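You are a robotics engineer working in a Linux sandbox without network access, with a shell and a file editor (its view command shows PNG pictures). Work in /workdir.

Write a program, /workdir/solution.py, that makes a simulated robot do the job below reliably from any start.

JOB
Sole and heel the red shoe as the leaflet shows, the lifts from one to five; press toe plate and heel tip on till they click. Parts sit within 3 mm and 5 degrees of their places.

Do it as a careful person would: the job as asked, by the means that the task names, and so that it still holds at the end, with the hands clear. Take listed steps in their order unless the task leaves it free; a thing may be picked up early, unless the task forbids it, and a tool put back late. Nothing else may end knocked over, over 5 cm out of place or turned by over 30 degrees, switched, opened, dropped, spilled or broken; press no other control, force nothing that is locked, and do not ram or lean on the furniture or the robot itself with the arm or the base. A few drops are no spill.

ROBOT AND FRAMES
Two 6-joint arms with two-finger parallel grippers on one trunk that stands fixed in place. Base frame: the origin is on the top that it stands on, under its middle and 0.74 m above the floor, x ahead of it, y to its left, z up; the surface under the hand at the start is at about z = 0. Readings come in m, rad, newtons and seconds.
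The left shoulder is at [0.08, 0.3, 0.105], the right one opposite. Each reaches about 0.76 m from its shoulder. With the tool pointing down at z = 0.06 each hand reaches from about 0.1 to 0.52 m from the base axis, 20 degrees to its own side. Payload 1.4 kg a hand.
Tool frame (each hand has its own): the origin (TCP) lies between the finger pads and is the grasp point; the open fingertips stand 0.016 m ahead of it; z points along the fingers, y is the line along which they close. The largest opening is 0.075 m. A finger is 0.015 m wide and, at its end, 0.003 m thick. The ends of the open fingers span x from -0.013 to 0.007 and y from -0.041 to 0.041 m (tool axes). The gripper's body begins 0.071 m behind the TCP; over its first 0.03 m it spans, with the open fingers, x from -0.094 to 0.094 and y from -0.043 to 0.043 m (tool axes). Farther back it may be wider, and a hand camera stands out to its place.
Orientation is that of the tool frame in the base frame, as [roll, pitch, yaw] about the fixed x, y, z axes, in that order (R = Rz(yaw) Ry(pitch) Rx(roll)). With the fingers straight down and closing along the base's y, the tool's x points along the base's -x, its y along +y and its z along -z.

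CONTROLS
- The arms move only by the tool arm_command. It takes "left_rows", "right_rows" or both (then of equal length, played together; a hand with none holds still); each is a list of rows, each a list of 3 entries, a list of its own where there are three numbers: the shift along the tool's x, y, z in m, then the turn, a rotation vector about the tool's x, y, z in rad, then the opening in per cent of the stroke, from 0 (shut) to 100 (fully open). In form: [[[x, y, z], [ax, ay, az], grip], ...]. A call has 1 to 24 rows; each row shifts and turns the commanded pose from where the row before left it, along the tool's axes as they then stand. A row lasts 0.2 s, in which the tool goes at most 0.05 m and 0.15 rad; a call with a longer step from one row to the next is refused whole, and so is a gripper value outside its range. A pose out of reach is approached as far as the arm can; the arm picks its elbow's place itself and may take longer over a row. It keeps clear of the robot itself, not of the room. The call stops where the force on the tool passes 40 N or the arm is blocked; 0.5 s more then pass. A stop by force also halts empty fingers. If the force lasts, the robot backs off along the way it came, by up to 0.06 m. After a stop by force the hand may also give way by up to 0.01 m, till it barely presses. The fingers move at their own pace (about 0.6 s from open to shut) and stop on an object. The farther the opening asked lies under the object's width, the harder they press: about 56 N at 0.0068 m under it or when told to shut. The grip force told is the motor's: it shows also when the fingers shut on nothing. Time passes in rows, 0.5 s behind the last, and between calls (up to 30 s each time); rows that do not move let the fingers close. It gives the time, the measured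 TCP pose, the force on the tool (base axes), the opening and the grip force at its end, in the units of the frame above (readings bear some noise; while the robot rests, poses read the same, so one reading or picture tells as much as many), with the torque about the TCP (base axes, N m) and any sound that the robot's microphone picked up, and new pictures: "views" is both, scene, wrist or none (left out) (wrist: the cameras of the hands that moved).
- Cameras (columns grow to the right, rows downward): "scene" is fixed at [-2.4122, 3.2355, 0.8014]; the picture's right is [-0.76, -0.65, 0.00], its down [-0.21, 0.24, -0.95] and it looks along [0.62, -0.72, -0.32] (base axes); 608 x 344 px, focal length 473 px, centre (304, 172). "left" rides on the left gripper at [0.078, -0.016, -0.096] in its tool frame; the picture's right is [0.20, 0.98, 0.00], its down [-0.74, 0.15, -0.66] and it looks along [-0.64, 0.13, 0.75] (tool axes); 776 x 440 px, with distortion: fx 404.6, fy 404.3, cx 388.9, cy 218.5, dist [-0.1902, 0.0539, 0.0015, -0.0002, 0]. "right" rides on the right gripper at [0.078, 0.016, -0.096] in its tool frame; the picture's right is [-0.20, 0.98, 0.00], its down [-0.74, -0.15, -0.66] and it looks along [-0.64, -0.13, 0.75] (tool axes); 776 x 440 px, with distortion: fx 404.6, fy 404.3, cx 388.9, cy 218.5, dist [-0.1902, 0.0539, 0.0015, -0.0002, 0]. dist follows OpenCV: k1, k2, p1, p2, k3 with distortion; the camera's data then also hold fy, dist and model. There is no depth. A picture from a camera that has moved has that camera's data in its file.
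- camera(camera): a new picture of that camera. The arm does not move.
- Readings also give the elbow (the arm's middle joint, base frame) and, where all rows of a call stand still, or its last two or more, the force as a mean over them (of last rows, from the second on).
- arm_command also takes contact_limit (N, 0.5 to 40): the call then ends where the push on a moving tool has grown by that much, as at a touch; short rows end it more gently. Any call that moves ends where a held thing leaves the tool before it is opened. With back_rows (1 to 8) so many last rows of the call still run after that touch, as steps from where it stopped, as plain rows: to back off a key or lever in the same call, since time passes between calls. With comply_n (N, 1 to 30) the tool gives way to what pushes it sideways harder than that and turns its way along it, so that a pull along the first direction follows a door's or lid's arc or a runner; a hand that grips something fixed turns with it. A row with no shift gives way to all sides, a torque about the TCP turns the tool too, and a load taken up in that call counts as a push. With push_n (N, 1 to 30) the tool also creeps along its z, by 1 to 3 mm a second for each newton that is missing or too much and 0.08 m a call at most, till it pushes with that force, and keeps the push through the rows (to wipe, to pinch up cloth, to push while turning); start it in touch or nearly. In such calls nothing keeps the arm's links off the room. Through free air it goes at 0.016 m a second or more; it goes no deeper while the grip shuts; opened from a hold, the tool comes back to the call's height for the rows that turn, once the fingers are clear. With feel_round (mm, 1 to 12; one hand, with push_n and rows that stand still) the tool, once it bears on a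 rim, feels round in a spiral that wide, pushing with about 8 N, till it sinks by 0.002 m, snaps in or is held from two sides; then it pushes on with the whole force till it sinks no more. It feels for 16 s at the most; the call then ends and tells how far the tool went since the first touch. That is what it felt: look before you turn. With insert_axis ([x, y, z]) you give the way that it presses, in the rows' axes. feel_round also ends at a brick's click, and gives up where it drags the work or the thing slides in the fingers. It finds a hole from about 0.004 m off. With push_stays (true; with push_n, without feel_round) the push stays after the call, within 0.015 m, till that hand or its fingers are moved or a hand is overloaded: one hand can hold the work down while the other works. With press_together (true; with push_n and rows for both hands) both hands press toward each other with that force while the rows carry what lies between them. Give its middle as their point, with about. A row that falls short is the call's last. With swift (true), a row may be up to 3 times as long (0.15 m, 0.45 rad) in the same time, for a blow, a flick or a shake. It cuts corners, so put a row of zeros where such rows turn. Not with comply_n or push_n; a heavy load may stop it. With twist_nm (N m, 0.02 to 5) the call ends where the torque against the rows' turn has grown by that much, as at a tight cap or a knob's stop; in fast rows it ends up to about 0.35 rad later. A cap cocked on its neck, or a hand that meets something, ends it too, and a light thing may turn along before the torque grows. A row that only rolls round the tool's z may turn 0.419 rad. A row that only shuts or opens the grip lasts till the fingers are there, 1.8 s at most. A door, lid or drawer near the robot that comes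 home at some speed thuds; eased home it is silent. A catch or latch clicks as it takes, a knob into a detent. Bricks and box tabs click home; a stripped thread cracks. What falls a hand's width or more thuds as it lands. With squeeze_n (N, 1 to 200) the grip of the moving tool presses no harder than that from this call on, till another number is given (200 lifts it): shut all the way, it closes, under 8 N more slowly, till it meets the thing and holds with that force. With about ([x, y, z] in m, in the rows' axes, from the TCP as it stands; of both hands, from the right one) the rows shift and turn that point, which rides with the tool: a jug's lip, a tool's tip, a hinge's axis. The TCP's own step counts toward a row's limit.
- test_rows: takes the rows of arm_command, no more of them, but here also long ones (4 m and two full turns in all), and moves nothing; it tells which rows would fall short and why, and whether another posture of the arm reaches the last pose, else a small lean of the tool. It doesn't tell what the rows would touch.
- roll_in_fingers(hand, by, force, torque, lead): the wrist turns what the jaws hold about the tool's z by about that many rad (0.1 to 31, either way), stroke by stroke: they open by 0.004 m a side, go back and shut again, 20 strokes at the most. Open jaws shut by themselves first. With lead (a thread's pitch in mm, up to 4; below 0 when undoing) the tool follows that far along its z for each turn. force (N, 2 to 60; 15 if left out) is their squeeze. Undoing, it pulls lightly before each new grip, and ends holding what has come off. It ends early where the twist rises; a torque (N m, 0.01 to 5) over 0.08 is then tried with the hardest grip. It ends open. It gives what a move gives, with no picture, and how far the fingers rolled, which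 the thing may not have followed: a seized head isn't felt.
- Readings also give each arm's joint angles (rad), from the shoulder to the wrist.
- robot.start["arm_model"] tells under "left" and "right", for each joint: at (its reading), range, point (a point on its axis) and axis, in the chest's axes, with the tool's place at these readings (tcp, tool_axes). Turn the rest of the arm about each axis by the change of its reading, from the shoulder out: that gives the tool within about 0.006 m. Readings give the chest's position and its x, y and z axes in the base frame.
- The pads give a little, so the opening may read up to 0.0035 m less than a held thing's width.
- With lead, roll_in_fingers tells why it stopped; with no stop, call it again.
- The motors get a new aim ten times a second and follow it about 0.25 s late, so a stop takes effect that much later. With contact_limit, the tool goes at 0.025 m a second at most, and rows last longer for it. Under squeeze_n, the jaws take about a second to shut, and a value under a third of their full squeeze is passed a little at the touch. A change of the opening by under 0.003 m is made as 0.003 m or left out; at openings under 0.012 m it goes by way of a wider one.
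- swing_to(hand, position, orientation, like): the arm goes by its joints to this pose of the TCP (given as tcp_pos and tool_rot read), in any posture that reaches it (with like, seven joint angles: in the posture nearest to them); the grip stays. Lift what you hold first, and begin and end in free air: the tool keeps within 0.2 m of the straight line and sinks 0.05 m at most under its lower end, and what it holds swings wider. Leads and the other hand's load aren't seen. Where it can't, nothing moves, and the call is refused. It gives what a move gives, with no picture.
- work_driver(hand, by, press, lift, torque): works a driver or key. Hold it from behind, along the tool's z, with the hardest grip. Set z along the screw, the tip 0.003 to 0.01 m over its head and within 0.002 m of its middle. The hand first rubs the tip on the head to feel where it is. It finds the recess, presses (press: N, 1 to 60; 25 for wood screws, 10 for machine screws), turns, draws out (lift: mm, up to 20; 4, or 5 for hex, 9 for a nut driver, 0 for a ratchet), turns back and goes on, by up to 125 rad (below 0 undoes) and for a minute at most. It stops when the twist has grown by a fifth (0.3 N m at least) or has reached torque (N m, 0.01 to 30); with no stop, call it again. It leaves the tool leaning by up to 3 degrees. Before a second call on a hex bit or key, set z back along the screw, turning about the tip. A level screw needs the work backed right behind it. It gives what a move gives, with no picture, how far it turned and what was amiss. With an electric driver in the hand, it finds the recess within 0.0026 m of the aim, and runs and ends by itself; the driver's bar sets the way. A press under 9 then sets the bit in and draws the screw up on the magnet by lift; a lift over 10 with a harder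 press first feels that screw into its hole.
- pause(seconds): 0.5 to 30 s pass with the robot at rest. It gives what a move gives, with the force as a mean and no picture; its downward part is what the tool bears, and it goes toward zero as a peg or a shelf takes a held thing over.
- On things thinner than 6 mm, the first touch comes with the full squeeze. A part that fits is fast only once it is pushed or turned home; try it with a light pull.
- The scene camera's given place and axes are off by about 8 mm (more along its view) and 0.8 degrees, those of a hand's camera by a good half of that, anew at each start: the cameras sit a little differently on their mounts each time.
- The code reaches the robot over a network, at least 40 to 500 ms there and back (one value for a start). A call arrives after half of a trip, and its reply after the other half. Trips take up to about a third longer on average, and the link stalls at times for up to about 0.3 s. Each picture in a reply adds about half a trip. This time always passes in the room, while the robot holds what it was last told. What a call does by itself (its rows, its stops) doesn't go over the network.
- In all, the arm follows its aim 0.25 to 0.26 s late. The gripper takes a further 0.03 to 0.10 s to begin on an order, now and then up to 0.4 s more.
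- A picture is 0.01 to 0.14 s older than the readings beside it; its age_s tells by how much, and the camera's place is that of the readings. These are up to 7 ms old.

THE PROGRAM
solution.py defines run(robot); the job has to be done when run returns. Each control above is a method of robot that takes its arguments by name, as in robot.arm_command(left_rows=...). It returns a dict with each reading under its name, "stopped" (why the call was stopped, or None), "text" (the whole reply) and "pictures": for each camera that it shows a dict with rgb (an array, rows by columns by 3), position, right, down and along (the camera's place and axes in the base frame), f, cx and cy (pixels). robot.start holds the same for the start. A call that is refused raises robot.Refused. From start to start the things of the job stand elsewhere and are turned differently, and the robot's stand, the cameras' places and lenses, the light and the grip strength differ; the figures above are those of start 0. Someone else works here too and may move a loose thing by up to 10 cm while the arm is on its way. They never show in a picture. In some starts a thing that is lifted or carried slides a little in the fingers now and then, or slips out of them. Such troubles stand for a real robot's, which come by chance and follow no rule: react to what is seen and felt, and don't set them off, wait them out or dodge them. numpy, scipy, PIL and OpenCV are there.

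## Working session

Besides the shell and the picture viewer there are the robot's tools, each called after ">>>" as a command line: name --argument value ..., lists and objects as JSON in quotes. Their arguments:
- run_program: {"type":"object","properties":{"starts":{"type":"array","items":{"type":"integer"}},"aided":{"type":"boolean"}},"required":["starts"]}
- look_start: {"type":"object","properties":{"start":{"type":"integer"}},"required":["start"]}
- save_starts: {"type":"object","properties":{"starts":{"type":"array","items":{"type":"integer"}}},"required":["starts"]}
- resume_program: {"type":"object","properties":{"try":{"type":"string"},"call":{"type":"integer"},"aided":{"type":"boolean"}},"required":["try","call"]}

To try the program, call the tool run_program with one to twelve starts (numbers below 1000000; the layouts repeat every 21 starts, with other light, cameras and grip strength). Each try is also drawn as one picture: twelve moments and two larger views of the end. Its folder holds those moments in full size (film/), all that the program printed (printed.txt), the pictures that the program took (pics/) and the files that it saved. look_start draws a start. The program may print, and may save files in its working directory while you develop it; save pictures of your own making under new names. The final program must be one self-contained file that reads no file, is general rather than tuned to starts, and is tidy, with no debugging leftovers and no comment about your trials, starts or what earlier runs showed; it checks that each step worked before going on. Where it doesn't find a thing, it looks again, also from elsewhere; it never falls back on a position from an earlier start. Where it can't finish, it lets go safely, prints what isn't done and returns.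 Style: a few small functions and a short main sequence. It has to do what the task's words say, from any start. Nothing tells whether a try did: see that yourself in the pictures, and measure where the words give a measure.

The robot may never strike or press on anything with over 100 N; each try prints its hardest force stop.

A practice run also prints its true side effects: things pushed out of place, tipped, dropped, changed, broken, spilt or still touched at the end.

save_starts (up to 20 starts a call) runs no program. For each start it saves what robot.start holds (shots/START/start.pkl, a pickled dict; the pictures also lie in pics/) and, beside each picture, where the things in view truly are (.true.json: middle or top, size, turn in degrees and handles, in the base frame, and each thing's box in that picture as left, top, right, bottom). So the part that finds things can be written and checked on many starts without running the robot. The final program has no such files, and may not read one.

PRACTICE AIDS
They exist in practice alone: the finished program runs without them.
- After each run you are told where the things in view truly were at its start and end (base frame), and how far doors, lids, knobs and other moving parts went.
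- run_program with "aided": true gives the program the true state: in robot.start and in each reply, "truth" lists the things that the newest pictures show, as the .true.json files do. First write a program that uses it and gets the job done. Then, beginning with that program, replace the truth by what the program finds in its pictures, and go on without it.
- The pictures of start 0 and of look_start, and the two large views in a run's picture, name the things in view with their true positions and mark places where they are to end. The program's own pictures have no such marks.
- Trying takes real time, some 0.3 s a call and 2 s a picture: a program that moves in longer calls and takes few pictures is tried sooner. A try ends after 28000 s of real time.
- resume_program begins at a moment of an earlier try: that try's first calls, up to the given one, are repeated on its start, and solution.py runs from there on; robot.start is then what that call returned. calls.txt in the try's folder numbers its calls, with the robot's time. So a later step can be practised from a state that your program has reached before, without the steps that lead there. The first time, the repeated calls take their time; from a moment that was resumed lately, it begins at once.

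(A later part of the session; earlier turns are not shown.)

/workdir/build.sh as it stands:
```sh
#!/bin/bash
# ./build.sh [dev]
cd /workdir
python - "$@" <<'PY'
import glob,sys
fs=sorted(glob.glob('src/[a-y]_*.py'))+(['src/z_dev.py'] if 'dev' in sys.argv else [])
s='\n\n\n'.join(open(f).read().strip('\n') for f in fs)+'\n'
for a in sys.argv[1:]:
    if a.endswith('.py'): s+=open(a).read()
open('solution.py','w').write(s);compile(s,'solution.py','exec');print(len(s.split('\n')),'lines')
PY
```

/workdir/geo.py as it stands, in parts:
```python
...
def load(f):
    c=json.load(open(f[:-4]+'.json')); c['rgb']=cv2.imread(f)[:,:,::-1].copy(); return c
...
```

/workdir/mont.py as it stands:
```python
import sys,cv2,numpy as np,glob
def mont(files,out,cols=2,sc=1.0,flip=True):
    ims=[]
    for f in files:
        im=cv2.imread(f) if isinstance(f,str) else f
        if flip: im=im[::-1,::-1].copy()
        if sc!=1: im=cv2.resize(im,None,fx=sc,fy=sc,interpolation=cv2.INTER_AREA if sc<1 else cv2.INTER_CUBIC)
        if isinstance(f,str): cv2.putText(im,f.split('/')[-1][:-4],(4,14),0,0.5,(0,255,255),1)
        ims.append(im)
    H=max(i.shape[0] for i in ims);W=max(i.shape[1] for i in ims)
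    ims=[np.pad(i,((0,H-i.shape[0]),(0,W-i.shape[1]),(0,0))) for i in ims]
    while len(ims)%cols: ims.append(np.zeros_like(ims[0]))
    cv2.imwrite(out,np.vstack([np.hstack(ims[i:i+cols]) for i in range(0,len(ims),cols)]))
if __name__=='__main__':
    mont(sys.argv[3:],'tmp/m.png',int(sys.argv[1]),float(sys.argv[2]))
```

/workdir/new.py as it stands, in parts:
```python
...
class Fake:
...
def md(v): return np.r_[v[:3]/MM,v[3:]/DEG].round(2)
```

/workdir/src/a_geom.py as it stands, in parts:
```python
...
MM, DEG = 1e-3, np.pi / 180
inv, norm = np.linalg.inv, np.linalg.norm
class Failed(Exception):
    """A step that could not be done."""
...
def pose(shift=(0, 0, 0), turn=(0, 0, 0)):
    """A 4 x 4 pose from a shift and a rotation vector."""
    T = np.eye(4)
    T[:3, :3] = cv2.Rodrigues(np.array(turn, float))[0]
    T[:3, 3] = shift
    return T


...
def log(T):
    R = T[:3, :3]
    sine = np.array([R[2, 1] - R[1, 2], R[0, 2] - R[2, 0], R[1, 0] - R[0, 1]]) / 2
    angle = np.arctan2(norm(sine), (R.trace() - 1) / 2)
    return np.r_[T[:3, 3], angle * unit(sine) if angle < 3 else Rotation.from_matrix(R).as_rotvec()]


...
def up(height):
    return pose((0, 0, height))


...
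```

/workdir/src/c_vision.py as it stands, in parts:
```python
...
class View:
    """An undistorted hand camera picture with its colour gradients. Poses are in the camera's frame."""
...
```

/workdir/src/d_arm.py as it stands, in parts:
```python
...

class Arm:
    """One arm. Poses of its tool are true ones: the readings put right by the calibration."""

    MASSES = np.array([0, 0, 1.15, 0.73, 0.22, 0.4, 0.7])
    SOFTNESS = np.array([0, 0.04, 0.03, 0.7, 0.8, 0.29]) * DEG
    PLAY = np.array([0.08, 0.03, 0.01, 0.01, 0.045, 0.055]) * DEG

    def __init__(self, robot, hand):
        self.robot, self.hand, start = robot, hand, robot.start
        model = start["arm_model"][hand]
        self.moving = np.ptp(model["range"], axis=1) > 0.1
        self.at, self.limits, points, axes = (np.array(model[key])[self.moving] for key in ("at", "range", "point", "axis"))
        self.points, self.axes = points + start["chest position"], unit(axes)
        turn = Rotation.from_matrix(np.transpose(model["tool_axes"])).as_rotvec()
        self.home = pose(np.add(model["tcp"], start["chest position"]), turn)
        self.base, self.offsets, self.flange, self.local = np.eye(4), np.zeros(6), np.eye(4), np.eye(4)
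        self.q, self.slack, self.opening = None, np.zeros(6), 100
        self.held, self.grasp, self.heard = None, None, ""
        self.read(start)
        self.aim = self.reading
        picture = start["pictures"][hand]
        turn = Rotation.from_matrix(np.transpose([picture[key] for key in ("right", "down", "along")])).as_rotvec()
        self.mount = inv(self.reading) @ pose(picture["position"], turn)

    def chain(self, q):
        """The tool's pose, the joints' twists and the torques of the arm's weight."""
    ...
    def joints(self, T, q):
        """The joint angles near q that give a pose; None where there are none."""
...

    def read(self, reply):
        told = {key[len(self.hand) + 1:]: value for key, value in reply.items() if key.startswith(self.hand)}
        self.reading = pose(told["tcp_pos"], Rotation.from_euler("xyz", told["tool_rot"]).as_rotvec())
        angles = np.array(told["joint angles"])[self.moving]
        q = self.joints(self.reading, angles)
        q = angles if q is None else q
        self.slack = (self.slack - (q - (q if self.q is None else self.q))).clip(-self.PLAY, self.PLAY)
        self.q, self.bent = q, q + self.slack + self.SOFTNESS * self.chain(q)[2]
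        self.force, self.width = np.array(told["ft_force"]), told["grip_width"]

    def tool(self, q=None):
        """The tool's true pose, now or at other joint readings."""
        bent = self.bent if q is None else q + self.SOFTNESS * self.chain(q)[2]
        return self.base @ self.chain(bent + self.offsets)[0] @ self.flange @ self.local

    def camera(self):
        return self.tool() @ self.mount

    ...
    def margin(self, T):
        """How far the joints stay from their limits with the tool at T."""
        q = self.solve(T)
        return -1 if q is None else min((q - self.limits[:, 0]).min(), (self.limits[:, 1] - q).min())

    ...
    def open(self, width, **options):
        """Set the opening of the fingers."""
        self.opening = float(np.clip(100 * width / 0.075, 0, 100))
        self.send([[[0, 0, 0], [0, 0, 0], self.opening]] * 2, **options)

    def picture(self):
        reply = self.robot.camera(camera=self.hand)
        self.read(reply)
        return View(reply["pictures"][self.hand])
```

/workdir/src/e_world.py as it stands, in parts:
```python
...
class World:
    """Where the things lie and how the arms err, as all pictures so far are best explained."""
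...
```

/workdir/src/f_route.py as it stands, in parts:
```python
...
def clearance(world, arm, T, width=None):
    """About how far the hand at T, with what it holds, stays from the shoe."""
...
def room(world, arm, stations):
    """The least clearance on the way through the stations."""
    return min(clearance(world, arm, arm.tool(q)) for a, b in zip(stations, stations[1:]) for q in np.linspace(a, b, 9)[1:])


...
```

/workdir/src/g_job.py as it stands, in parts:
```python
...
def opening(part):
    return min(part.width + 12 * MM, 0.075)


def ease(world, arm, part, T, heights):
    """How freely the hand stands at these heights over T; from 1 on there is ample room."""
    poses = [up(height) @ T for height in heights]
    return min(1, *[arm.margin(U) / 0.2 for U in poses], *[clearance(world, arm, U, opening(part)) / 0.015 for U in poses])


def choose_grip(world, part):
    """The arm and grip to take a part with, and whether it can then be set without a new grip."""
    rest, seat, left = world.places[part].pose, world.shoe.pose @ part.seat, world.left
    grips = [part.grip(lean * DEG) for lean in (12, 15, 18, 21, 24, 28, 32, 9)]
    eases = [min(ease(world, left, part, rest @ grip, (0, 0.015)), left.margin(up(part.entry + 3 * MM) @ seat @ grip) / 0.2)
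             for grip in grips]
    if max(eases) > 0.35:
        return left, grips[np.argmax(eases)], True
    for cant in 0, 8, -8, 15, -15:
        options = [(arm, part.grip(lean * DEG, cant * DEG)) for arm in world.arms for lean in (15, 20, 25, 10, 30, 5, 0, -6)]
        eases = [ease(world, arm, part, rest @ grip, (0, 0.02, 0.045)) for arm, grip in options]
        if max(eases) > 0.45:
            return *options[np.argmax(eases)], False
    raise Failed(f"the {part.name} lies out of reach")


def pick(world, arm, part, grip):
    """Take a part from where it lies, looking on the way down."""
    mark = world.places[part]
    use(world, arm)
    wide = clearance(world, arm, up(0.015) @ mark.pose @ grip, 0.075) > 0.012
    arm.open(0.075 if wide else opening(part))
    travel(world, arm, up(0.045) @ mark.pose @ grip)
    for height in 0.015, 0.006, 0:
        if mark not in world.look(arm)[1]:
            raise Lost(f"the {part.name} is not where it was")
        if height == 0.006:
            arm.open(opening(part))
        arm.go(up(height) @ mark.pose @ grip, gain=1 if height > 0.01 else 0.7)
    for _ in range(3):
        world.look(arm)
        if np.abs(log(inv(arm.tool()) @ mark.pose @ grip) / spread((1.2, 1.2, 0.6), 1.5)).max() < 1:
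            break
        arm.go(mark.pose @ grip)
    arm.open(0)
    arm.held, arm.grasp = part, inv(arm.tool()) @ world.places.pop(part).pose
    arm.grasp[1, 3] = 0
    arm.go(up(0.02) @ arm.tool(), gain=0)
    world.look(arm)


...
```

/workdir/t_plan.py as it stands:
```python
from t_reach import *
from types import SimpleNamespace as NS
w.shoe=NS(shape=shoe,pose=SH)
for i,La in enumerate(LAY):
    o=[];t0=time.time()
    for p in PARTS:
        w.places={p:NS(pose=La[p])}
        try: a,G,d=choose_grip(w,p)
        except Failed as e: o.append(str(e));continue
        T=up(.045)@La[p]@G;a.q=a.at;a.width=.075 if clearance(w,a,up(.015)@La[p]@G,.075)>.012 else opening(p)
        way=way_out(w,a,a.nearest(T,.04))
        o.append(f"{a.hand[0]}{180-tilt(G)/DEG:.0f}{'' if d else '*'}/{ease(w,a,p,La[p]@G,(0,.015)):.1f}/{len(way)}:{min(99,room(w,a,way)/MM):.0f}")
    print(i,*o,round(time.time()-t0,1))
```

```bash
cd /workdir && python - <<'EOF'
s=open('src/g_job.py').read()
a=s.index('def ease(');b=s.index('def pick(')
s=s[:a]+'''def ease(world, arm, part, T, heights):
    """How freely the hand stands at these heights over T; at 1 there is ample room."""
    poses = [up(height) @ T for height in heights]
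    return min(1, *[arm.margin(U) / 0.14 for U in poses], *[clearance(world, arm, U, opening(part)) / 0.012 for U in poses])


def choose_grip(world, part):
    """The arm and grip to take a part with, and whether it can then be set without a new grip."""
    rest, seat = world.places[part].pose, world.shoe.pose @ part.seat
    arm = world.left if rest[1, 3] > 0.06 else world.right
    if arm is world.left:
        grips = [part.grip(lean * DEG) for lean in (15, 18, 21, 24, 28, 32, 12)]
        eases = [min(ease(world, arm, part, rest @ grip, (0, 0.015)), arm.margin(up(part.entry + 3 * MM) @ seat @ grip) / 0.14)
                 for grip in grips]
        if max(eases) > 0.5:
            return arm, grips[np.argmax(eases)], True
    for cant in 0, 8, -8, 15, -15:
        grips = [part.grip(lean * DEG, cant * DEG) for lean in (15, 20, 25, 10, 30, 5, 0, -6)]
        eases = [ease(world, arm, part, rest @ grip, (0, 0.02, 0.045)) for grip in grips]
        if max(eases) > 0.5:
            return arm, grips[np.argmax(eases)], False
    raise Failed(f"the {part.name} lies out of reach")


'''+s[b:]
open('src/g_job.py','w').write(s)
EOF
OMP_NUM_THREADS=1 python t_plan.py
```

```text
0 l21/1.0/2:99 l18/1.0/2:67 l21/1.0/2:99 l21/1.0/2:26 r15*/1.0/2:99 r15*/1.0/2:34 r15*/1.0/2:77 r15*/1.0/2:99 r15*/1.0/2:65 r15*/1.0/2:99 1.0
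1 l21/1.0/2:99 l18/1.0/2:44 l21/1.0/2:99 l31*/1.0/2:18 r15*/1.0/2:99 r10*/1.0/2:22 r15*/1.0/2:71 r15*/1.0/2:99 r15*/1.0/2:44 r15*/1.0/2:99 0.9
2 l18/0.9/2:99 l18/1.0/2:96 l15/0.8/2:99 l21/1.0/2:54 r15*/1.0/2:99 r15*/1.0/2:31 r20*/1.0/2:74 r15*/1.0/2:99 r15*/1.0/2:61 r15*/1.0/2:99 1.0
3 l18/1.0/2:99 l18/1.0/2:84 l15/1.0/2:95 l21/1.0/2:61 r15*/1.0/2:99 r15*/1.0/2:21 r15*/1.0/2:67 r15*/1.0/2:99 r15*/1.0/2:51 r15*/1.0/2:99 0.8
4 l21/1.0/2:99 l18/1.0/2:74 l18/1.0/2:99 l21/1.0/2:48 r15*/1.0/2:99 r15*/1.0/2:36 r15*/1.0/2:49 r15*/1.0/2:99 r15*/1.0/2:22 r15*/1.0/2:99 0.7
5 l21/1.0/2:99 l18/1.0/2:42 l21/1.0/2:99 l21/1.0/2:44 r15*/1.0/2:99 r15*/1.0/2:99 r20*/1.0/2:23 r15*/1.0/2:99 r15*/1.0/2:40 r15*/1.0/2:99 0.8
6 l21/1.0/2:99 l18/1.0/2:50 l21/1.0/2:99 l21/1.0/2:26 r15*/1.0/2:94 r15*/1.0/2:99 r29*/1.0/2:17 r15*/1.0/2:99 r15*/1.0/2:37 r15*/1.0/2:79 0.9
7 l21/1.0/2:99 l18/1.0/2:86 l21/1.0/2:99 l21/1.0/2:40 r15*/1.0/2:94 r15*/1.0/2:99 r31*/0.6/2:20 r15*/1.0/2:99 r15*/1.0/2:61 r15*/1.0/2:72 0.8
8 l18/1.0/2:99 l18/1.0/2:93 l12/0.8/2:99 l21/1.0/2:41 r15*/1.0/2:99 r15*/1.0/2:41 r15*/1.0/3:20 r15*/1.0/2:99 r15*/1.0/2:20 r15*/1.0/2:97 0.7
9 l18/1.0/2:99 l18/1.0/2:77 l12/0.8/2:99 l21/1.0/2:28 r15*/1.0/2:99 r15*/1.0/2:86 r15*/1.0/2:53 r15*/1.0/2:99 r15*/1.0/2:67 r15*/1.0/2:99 0.7
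10 l21/1.0/2:99 l18/1.0/2:52 l21/1.0/2:99 l21/1.0/2:52 r15*/1.0/2:99 r15*/1.0/2:99 r15*/1.0/2:64 r15*/1.0/2:99 r15*/1.0/2:79 r15*/1.0/2:99 0.8
11 l21/1.0/2:99 l18/1.0/2:74 l21/1.0/2:99 l21/1.0/2:28 r15*/1.0/2:99 r15*/1.0/2:99 r15*/1.0/2:48 r15*/1.0/2:99 r15*/1.0/2:63 r15*/1.0/2:99 0.7
12 l18/1.0/2:99 l18/1.0/2:99 l18/1.0/2:99 l21/1.0/2:69 r15*/1.0/2:99 r15*/1.0/2:73 r15*/1.0/2:64 r15*/1.0/2:99 r15*/1.0/2:57 r15*/1.0/2:99 1.0
13 l21/1.0/2:99 l18/1.0/2:23 l21/1.0/2:99 l16*/0.9/2:13 r15*/1.0/2:99 r15*/1.0/2:99 r15*/1.0/2:56 r15*/1.0/2:99 r15*/1.0/2:73 r15*/1.0/2:99 1.0
14 l21/1.0/2:99 l18/1.0/2:32 l21/1.0/2:99 l21*/0.7/2:12 r15*/1.0/2:99 r15*/1.0/2:44 r15*/1.0/2:73 r15*/1.0/2:99 r15*/1.0/2:50 r15*/1.0/2:99 1.0
15 l21/1.0/2:99 l18/1.0/2:40 l21/1.0/2:99 l21/1.0/2:27 r15*/1.0/2:87 r30*/1.0/2:27 r15*/1.0/2:33 r15*/1.0/2:96 r0*/1.0/2:17 r15*/1.0/2:99 0.8
16 l21/1.0/2:99 l18/1.0/2:60 l21/1.0/2:99 l21/1.0/2:25 r15*/1.0/2:99 r15*/1.0/2:62 r15*/1.0/2:42 r15*/1.0/2:99 r15*/1.0/2:42 r15*/1.0/2:99 0.7
17 l18/1.0/2:99 l18/1.0/2:76 l18/0.8/2:92 l21/1.0/2:64 r15*/1.0/2:99 r15*/1.0/2:74 r15*/1.0/2:36 r15*/1.0/2:99 r15*/1.0/2:49 r15*/1.0/2:99 0.7
18 l21/1.0/2:99 l18/1.0/2:45 l21/1.0/2:99 l28/1.0/2:22 r15*/1.0/2:99 r15*/0.6/2:15 r25*/1.0/2:56 r15*/1.0/2:84 r15*/1.0/2:27 r15*/1.0/2:99 1.0
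19 l21/1.0/2:99 l18/1.0/2:72 l21/1.0/2:99 l21/1.0/2:57 r15*/1.0/2:99 r15*/1.0/2:55 r15*/1.0/2:30 r15*/1.0/2:99 r15*/1.0/2:38 r15*/1.0/2:99 0.7
```

```bash
cd /workdir && ./build.sh dev
```

```text
1186 lines
```

>>> run_program --starts '[0]' --aided true

```text
start 0: the program ran to its end; ended at 3 s after 2 calls; force stops 0; side effects: none; picture: runs/008_start0/film.png
truly, at the start (base frame, m): leather sole middle [0.345, 0.419, 0.04], turned -74.0 degrees; heel lift middle [0.423, -0.196, 0.023], turned -99.0 degrees; heel lift middle [0.352, -0.093, 0.023], turned -99.0 degrees; heel lift middle [0.52, -0.119, 0.023], turned -99.0 degrees; heel lift middle [0.338, -0.185, 0.023], turned -99.0 degrees; heel lift middle [0.436, -0.107, 0.023], turned -99.0 degrees; rubber heel tip middle [0.506, -0.212, 0.023], turned -99.0 degrees; leaflet middle [0.577, 0.304, 0.133], turned -87.0 degrees; parts board middle [0.289, 0.402, 0.027], turned -74.0 degrees; parts board middle [0.429, -0.155, 0.01], turned -99.0 degrees
truly, at the end (base frame, m): shank middle [0.226, 0.439, 0.039], turned -74.0 degrees; cork filler middle [0.257, 0.337, 0.022], turned -74.0 degrees; leather sole middle [0.345, 0.419, 0.04], turned -74.0 degrees; heel lift middle [0.423, -0.196, 0.023], turned -99.0 degrees; heel lift middle [0.352, -0.093, 0.023], turned -99.0 degrees; heel lift middle [0.52, -0.119, 0.023], turned -99.0 degrees; heel lift middle [0.338, -0.185, 0.023], turned -99.0 degrees; heel lift middle [0.436, -0.107, 0.023], turned -99.0 degrees; toe plate middle [0.273, 0.279, 0.022], turned -74.0 degrees; rubber heel tip middle [0.506, -0.212, 0.023], turned -99.0 degrees; parts board middle [0.429, -0.155, 0.01], turned -99.0 degrees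; parts board middle [0.289, 0.402, 0.027], turned -74.0 degrees; leaflet middle [0.577, 0.304, 0.133], turned -87.0 degrees
[0 0s] calibrate
Traceback (most recent call last):
  File "solution.py", line 1181, in run
    try: _run(_Robot(robot))
         ~~~~^^^^^^^^^^^^^^^
  File "solution.py", line 1093, in run
    calibrate(world)
    ~~~~~~~~~^^^^^^^
  File "solution.py", line 1168, in g
    r = f(world, *a, **k)
  File "solution.py", line 880, in calibrate
    if world.fit_fingers(arm):
       ~~~~~~~~~~~~~~~~~^^^^^
  File "solution.py", line 744, in fit_fingers
    fit = arm.picture().search(finger_shape(arm.width), inv(arm.mount), moves, spread(6, 0.3))[0]
          ~~~~~~~~~~~^^
  File "solution.py", line 617, in picture
    self.read(reply)
    ~~~~~~~~~^^^^^^^
  File "solution.py", line 535, in read
    self.reading = pose(told["tcp_pos"], Rotation.from_euler("xyz", told["tool_rot"]).as_rotvec())
                        ~~~~^^^^^^^^^^^
KeyError: 'tcp_pos'
Traceback (most recent call last):
  File "solution.py", line 1181, in run
    try: _run(_Robot(robot))
         ~~~~^^^^^^^^^^^^^^^
  File "solution.py", line 1093, in run
    calibrate(world)
    ~~~~~~~~~^^^^^^^
  File "solution.py", line 1168, in g
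    r = f(world, *a, **k)
  File "solution.py", line 880, in calibrate
    if world.fit_fingers(arm):
       ~~~~~~~~~~~~~~~~~^^^^^
  File "solution.py", line 744, in fit_fingers
    fit = arm.picture().search(finger_shape(arm.width), inv(arm.mount), moves, spread(6, 0.3))[0]
          ~~~~~~~~~~~^^
  File "solution.py", line 617, in picture
    self.read(reply)
    ~~~~~~~~~^^^^^^^
  File "solution.py", line 535, in read
    self.reading = pose(told["tcp_pos"], Rotation.from_euler("xyz", told["tool_rot"]).as_rotvec())
                        ~~~~^^^^^^^^^^^
KeyError: 'tcp_pos'

cpu 0
```

```bash
cd /workdir && wc -l src/* && python - <<'EOF'
s=open('src/d_arm.py').read()
s=s.replace('''        picture = start["pictures"][hand]
        turn = Rotation.from_matrix(np.transpose([picture[key] for key in ("right", "down", "along")])).as_rotvec()
        self.mount = inv(self.reading) @ pose(picture["position"], turn)
''','''        self.mount = self.told_mount = inv(self.reading) @ camera_pose(start["pictures"][hand])
''')
a=s.index('    def read(self');b=s.index('    def tool(self')
s=s[:a]+'''    def read(self, reply):
        told = {key[len(self.hand) + 1:]: value for key, value in reply.items() if key.startswith(self.hand)}
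        self.force, self.width = np.array(told["ft_force"]), told["grip_width"]
        turn = Rotation.from_euler("xyz", told["tool_rot"]).as_rotvec()
        self.stand(pose(told["tcp_pos"], turn), np.array(told["joint angles"])[self.moving])

    def stand(self, reading, angles):
        """Take in a reading of the tool's pose, and reckon how the joints bend and where they stand in their play."""
        q = self.joints(reading, angles)
        q = angles if q is None else q
        self.slack = (self.slack - (q - (q if self.q is None else self.q))).clip(-self.PLAY, self.PLAY)
        self.reading, self.q, self.bent = reading, q, q + self.slack + self.SOFTNESS * self.chain(q)[2]

'''+s[b:]
a=s.index('    def picture(self')
s=s[:a]+'''    def picture(self):
        picture = self.robot.camera(camera=self.hand)["pictures"][self.hand]
        self.stand(camera_pose(picture) @ inv(self.told_mount), self.q)
        return View(picture)
'''
s=s.replace('''class Arm:''','''def camera_pose(picture):
    axes = np.transpose([picture[key] for key in ("right", "down", "along")])
    return pose(picture["position"], Rotation.from_matrix(axes).as_rotvec())


class Arm:''')
open('src/d_arm.py','w').write(s)
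EOF
cat > t1.py <<'EOF'
from new import *
L=pickle.load(open('runs/005_start3/log.pkl','rb'));w=World(Fake(L[0][1]))
for t,r in L[2:12]:
    w.left.read(r);print(md(log(inv(w.left.reading)@camera_pose(r['pictures']['left'])@inv(w.left.told_mount))))
EOF
python t1.py; ./build.sh dev
```

```text
   89 src/a_geom.py
  192 src/b_shape.py
  192 src/c_vision.py
  139 src/d_arm.py
  177 src/e_world.py
   62 src/f_route.py
  236 src/g_job.py
   84 src/z_dev.py
 1171 total
[ 0.12  0.03  0.2   0.01 -0.08 -0.04]
[ 0.25  0.29 -0.06 -0.03  0.   -0.03]
[ 0.03  0.28  0.21 -0.05 -0.03 -0.07]
[ 0.03 -0.03  0.04  0.07 -0.07 -0.01]
[ 0.07  0.11  0.04  0.06 -0.04 -0.04]
[-0.08  0.42  0.03 -0.09 -0.07 -0.01]
[-0.21  0.49  0.3  -0.02 -0.03 -0.01]
[-0.49  0.61 -0.15 -0.01  0.02 -0.02]
[-0.37  0.54  0.27 -0.01 -0.02 -0.05]
[-0.37  0.48  0.28  0.01 -0.05 -0.05]
1192 lines
```

>>> run_program --starts '[0]' --aided true

```text
start 0: the program ran to its end; ended at 137 s after 75 calls; force stops 0; side effects: none; picture: runs/009_start0/film.png
truly, at the start (base frame, m): leather sole middle [0.345, 0.419, 0.04], turned -74.0 degrees; heel lift middle [0.423, -0.196, 0.023], turned -99.0 degrees; heel lift middle [0.352, -0.093, 0.023], turned -99.0 degrees; heel lift middle [0.52, -0.119, 0.023], turned -99.0 degrees; heel lift middle [0.338, -0.185, 0.023], turned -99.0 degrees; heel lift middle [0.436, -0.107, 0.023], turned -99.0 degrees; rubber heel tip middle [0.506, -0.212, 0.023], turned -99.0 degrees; leaflet middle [0.577, 0.304, 0.133], turned -87.0 degrees; parts board middle [0.289, 0.402, 0.027], turned -74.0 degrees; parts board middle [0.429, -0.155, 0.01], turned -99.0 degrees
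truly, at the end (base frame, m): leather sole middle [0.345, 0.419, 0.04], turned -74.0 degrees; heel lift middle [0.423, -0.196, 0.023], turned -99.0 degrees; heel lift middle [0.352, -0.093, 0.023], turned -99.0 degrees; heel lift middle [0.52, -0.119, 0.023], turned -99.0 degrees; heel lift middle [0.338, -0.185, 0.023], turned -99.0 degrees; heel lift middle [0.436, -0.107, 0.023], turned -99.0 degrees; rubber heel tip middle [0.506, -0.212, 0.023], turned -99.0 degrees; parts board middle [0.289, 0.402, 0.027], turned -74.0 degrees; parts board middle [0.429, -0.155, 0.01], turned -99.0 degrees; leaflet middle [0.577, 0.304, 0.133], turned -87.0 degrees
oc [ 0.2 -0.3  0.2] F [-1.5 -2.1  1.5] 
[36 78s]   look l shank:0.90/0.8 sole:0.75/0.5 loc [-0.2  0.1 -0. ] F [-0.2  0.   2.2] 
[38 80s]   look l shank:0.87/0.8 sole:0.74/0.4 loc [0.  0.  0.1] F [-0.2 -0.5  1.3] 
[40 82s]   look l shank:0.86/0.8 loc [-0.   0.1 -0.1] F [-0.1  2.4  0. ] 
[42 84s]   look l shank:0.86/0.8 sole:0.75/0.4 loc [ 0.   0.1 -0. ] F [ 0.5  0.8 -1.6] 
[46 89s]   held 0.80/0.6 moved [ 0.1  0.   0.5 -0.7 -1.7  0.2] w 0.0149
[46 89s]   look l sole:0.77/0.5 loc [ 0.2 -0.1  0.1] F [ 0.3  0.5 -2.6] 
[46 89s] insert shank
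[48 95s]   look l shoe:0.86/0.2 sole:0.81/0.2 loc [ 0.   0.1 -0. ] F [-3.9 -0.4 -2.7]  seat [ 0.1 -1.8 61.9 -0.2  0.1 -0.3] T[ 2.6 -4.4 61.3] yaw 0 tilt 2
[50 97s]   look l shoe:0.78/0.3 loc [-0.   0.4 -0.2] F [ 2.8 -1.   1.4]  seat [ 0.2 -0.2 51.7 -0.1 -0.3  0. ] T[ 2.6 -1.4 50.3] yaw 0 tilt 2
[52 99s]   look l shoe:0.78/0.3 loc [ 0.   0.1 -0.1] F [ 2.9 -1.   2.2]  seat [ 0.2 -0.3 45.3 -0.3 -0.6  0. ] T[ 2.6 -1.4 44.3] yaw 0 tilt 2
[54 101s]   look l shoe:0.77/0.3 loc [-0.1 -0.1 -0.3] F [3.  1.  6.4]  seat [ 1.2 -0.2 42.6 -0.3 -1.  -0.2] T[ 2.6 -1.4 41.3] yaw 0 tilt 2
[56 103s]   look l shoe:0.78/0.3 loc [-0.1 -0.1 -0.2] F [ 3.9 -1.1  2. ]  seat [ 1.2 -0.2 49.  -0.1 -0.6 -0.1] T[ 2.6 -1.4 47.3] yaw 0 tilt 2
[58 105s]   look l shoe:0.78/0.3 loc [-0.   0.1 -0.2] F [0.8 0.4 0.4]  seat [-0.5 -0.  45.3 -0.1  0.   0.2] T[ 0.6 -1.4 43.3] yaw 0 tilt 3
[60 107s]   look l shoe:0.78/0.3 loc [ 0.1 -0.  -0.1] F [ 3.  -0.6  1.3]  seat [-0.4  0.1 37.7 -0.3 -0.   0.1] T[ 1.6 -1.4 35.3] yaw 0 tilt 3
[62 110s]   held 0.85/0.6 moved [ 0.3 -0.2 -0.3  0.   1.  -0.3] w 0.0149
[62 110s]   look l shoe:0.76/0.3 loc [ 0.1 -0.  -0.2] F [3.1 0.  3.7]  seat [ 0.7 -0.7  9.1 -0.2  1.  -0.3] T[ 1.6 -1.4  6.3] yaw 0 tilt 3
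[64 113s]   look l shoe:0.78/0.3 loc [-0.2 -0.2 -0.6] F [ 1.3  7.5 15.6]  seat [ 1.  -1.   7.7 -0.  -1.  -0.3] T[ 0.6 -1.4  7.3] yaw 1 tilt 2
[64 113s] let_go left
[66 117s] inspect shank
[68 118s]   inspected shank 0.91/0.8 [-0.3 -0.2  0.9 -0.7 -0.6  0.1] [-0.4  0.6  0.3] yaw 0 tilt 0
[68 118s] seek cork filler
[70 124s]   look l sole:0.90/1.1 loc [-0.1  0.1 -0.1] F [-3.2 -1.2 -1. ] 
[72 130s]   look l sole:0.97/0.4 loc [-0.4 -0.2 -0.2] F [-6.5  0.1 -2. ] 
[72 130s] choose_grip cork filler
[72 130s]   grip left tilt 32 True at [659.  247.5  10.4   0.9   0.6 -90.7]
[72 130s] pick left cork filler 
Stopped: the left hand cannot reach a place. Not done: cork filler, sole, toe plate, lift 1, lift 2, lift 3, lift 4, lift 5, heel tip.
cpu 14
```

```bash
cd /workdir && head -30 runs/009_start0/printed.txt | cut -c1-200; python -c "
from mont import mont
import glob
f=sorted(glob.glob('runs/009_start0/o*.jpg'));print(len(f))
mont(f[9:21],'tmp/m.png',3,0.68);mont(f[21:],'tmp/m1.png',3,0.68)"
```

```text
[0 0s] calibrate
[8 11s]   look l shoe:0.71/1.3 loc [ 0.2  0.1 -0. ] F [-2.9  2.1 -3.7] 
[10 14s]   look l shoe:0.76/1.2 loc [-0.1  0.1 -0.1] F [-3.9  3.8 -3. ] 
[12 19s]   look l shoe:0.76/1.2 loc [ 0.1 -0.1 -0. ] F [ 0.7  0.7 -0.4] 
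[14 25s]   look l shoe:0.70/1.3 loc [ 0.  -0.   0.2] F [ 2.3 -4.6  3.7] 
[16 30s]   look l shoe:0.79/0.9 loc [ 0.3 -0.2 -0.1] F [-3.3  0.9 -3.2] 
[18 36s]   look l shoe:0.65/0.6 loc [-0.   0.3 -0.2] F [-3.4  0.  -2.1] 
[21 45s]   look r shoe:0.72/1.0 loc [-0. -0.  0.] F [-2.4 -4.7 -4.8] 
[23 48s]   look r shoe:0.57/1.2 loc [ 0.  -0.2 -0.2] F [1.1 2.6 2.8] 
[25 54s]   look r shoe:0.68/1.2 loc [ 0.1 -0.  -0.1] F [-2.4 -2.9 -3. ] 
[26 60s] seek shank
[28 63s]   look l  loc [-0.   0.3 -0.2] F [-2.  -0.3  1.1] 
[28 63s] choose_grip shank
[28 63s]   grip left tilt 18 True at [213.3 462.2  24.7   0.4   0.5 -73.4]
[28 63s] pick left shank 
[31 72s]   look l shank:0.89/0.8 sole:0.81/0.5 loc [-0.1  0.  -0.1] F [0.  0.2 1.7] 
[33 75s]   look l shank:0.91/0.8 sole:0.76/0.5 loc [ 0.2 -0.3  0.2] F [-1.5 -2.1  1.5] 
[36 78s]   look l shank:0.90/0.8 sole:0.75/0.5 loc [-0.2  0.1 -0. ] F [-0.2  0.   2.2] 
[38 80s]   look l shank:0.87/0.8 sole:0.74/0.4 loc [0.  0.  0.1] F [-0.2 -0.5  1.3] 
[40 82s]   look l shank:0.86/0.8 loc [-0.   0.1 -0.1] F [-0.1  2.4  0. ] 
[42 84s]   look l shank:0.86/0.8 sole:0.75/0.4 loc [ 0.   0.1 -0. ] F [ 0.5  0.8 -1.6] 
[46 89s]   held 0.80/0.6 moved [ 0.1  0.   0.5 -0.7 -1.7  0.2] w 0.0149
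[46 89s]   look l sole:0.77/0.5 loc [ 0.2 -0.1  0.1] F [ 0.3  0.5 -2.6] 
[46 89s] insert shank
[48 95s]   look l shoe:0.86/0.2 sole:0.81/0.2 loc [ 0.   0.1 -0. ] F [-3.9 -0.4 -2.7]  seat [ 0.1 -1.8 61.9 -0.2  0.1 -0.3] T[ 2.6 -4.4 61.3] yaw 0 tilt 2
[50 97s]   look l shoe:0.78/0.3 loc [-0.   0.4 -0.2] F [ 2.8 -1.   1.4]  seat [ 0.2 -0.2 51.7 -0.1 -0.3  0. ] T[ 2.6 -1.4 50.3] yaw 0 tilt 2
[52 99s]   look l shoe:0.78/0.3 loc [ 0.   0.1 -0.1] F [ 2.9 -1.   2.2]  seat [ 0.2 -0.3 45.3 -0.3 -0.6  0. ] T[ 2.6 -1.4 44.3] yaw 0 tilt 2
[54 101s]   look l shoe:0.77/0.3 loc [-0.1 -0.1 -0.3] F [3.  1.  6.4]  seat [ 1.2 -0.2 42.6 -0.3 -1.  -0.2] T[ 2.6 -1.4 41.3] yaw 0 tilt 2
[56 103s]   look l shoe:0.78/0.3 loc [-0.1 -0.1 -0.2] F [ 3.9 -1.1  2. ]  seat [ 1.2 -0.2 49.  -0.1 -0.6 -0.1] T[ 2.6 -1.4 47.3] yaw 0 tilt 2
[58 105s]   look l shoe:0.78/0.3 loc [-0.   0.1 -0.2] F [0.8 0.4 0.4]  seat [-0.5 -0.  45.3 -0.1  0.   0.2] T[ 0.6 -1.4 43.3] yaw 0 tilt 3
28
```

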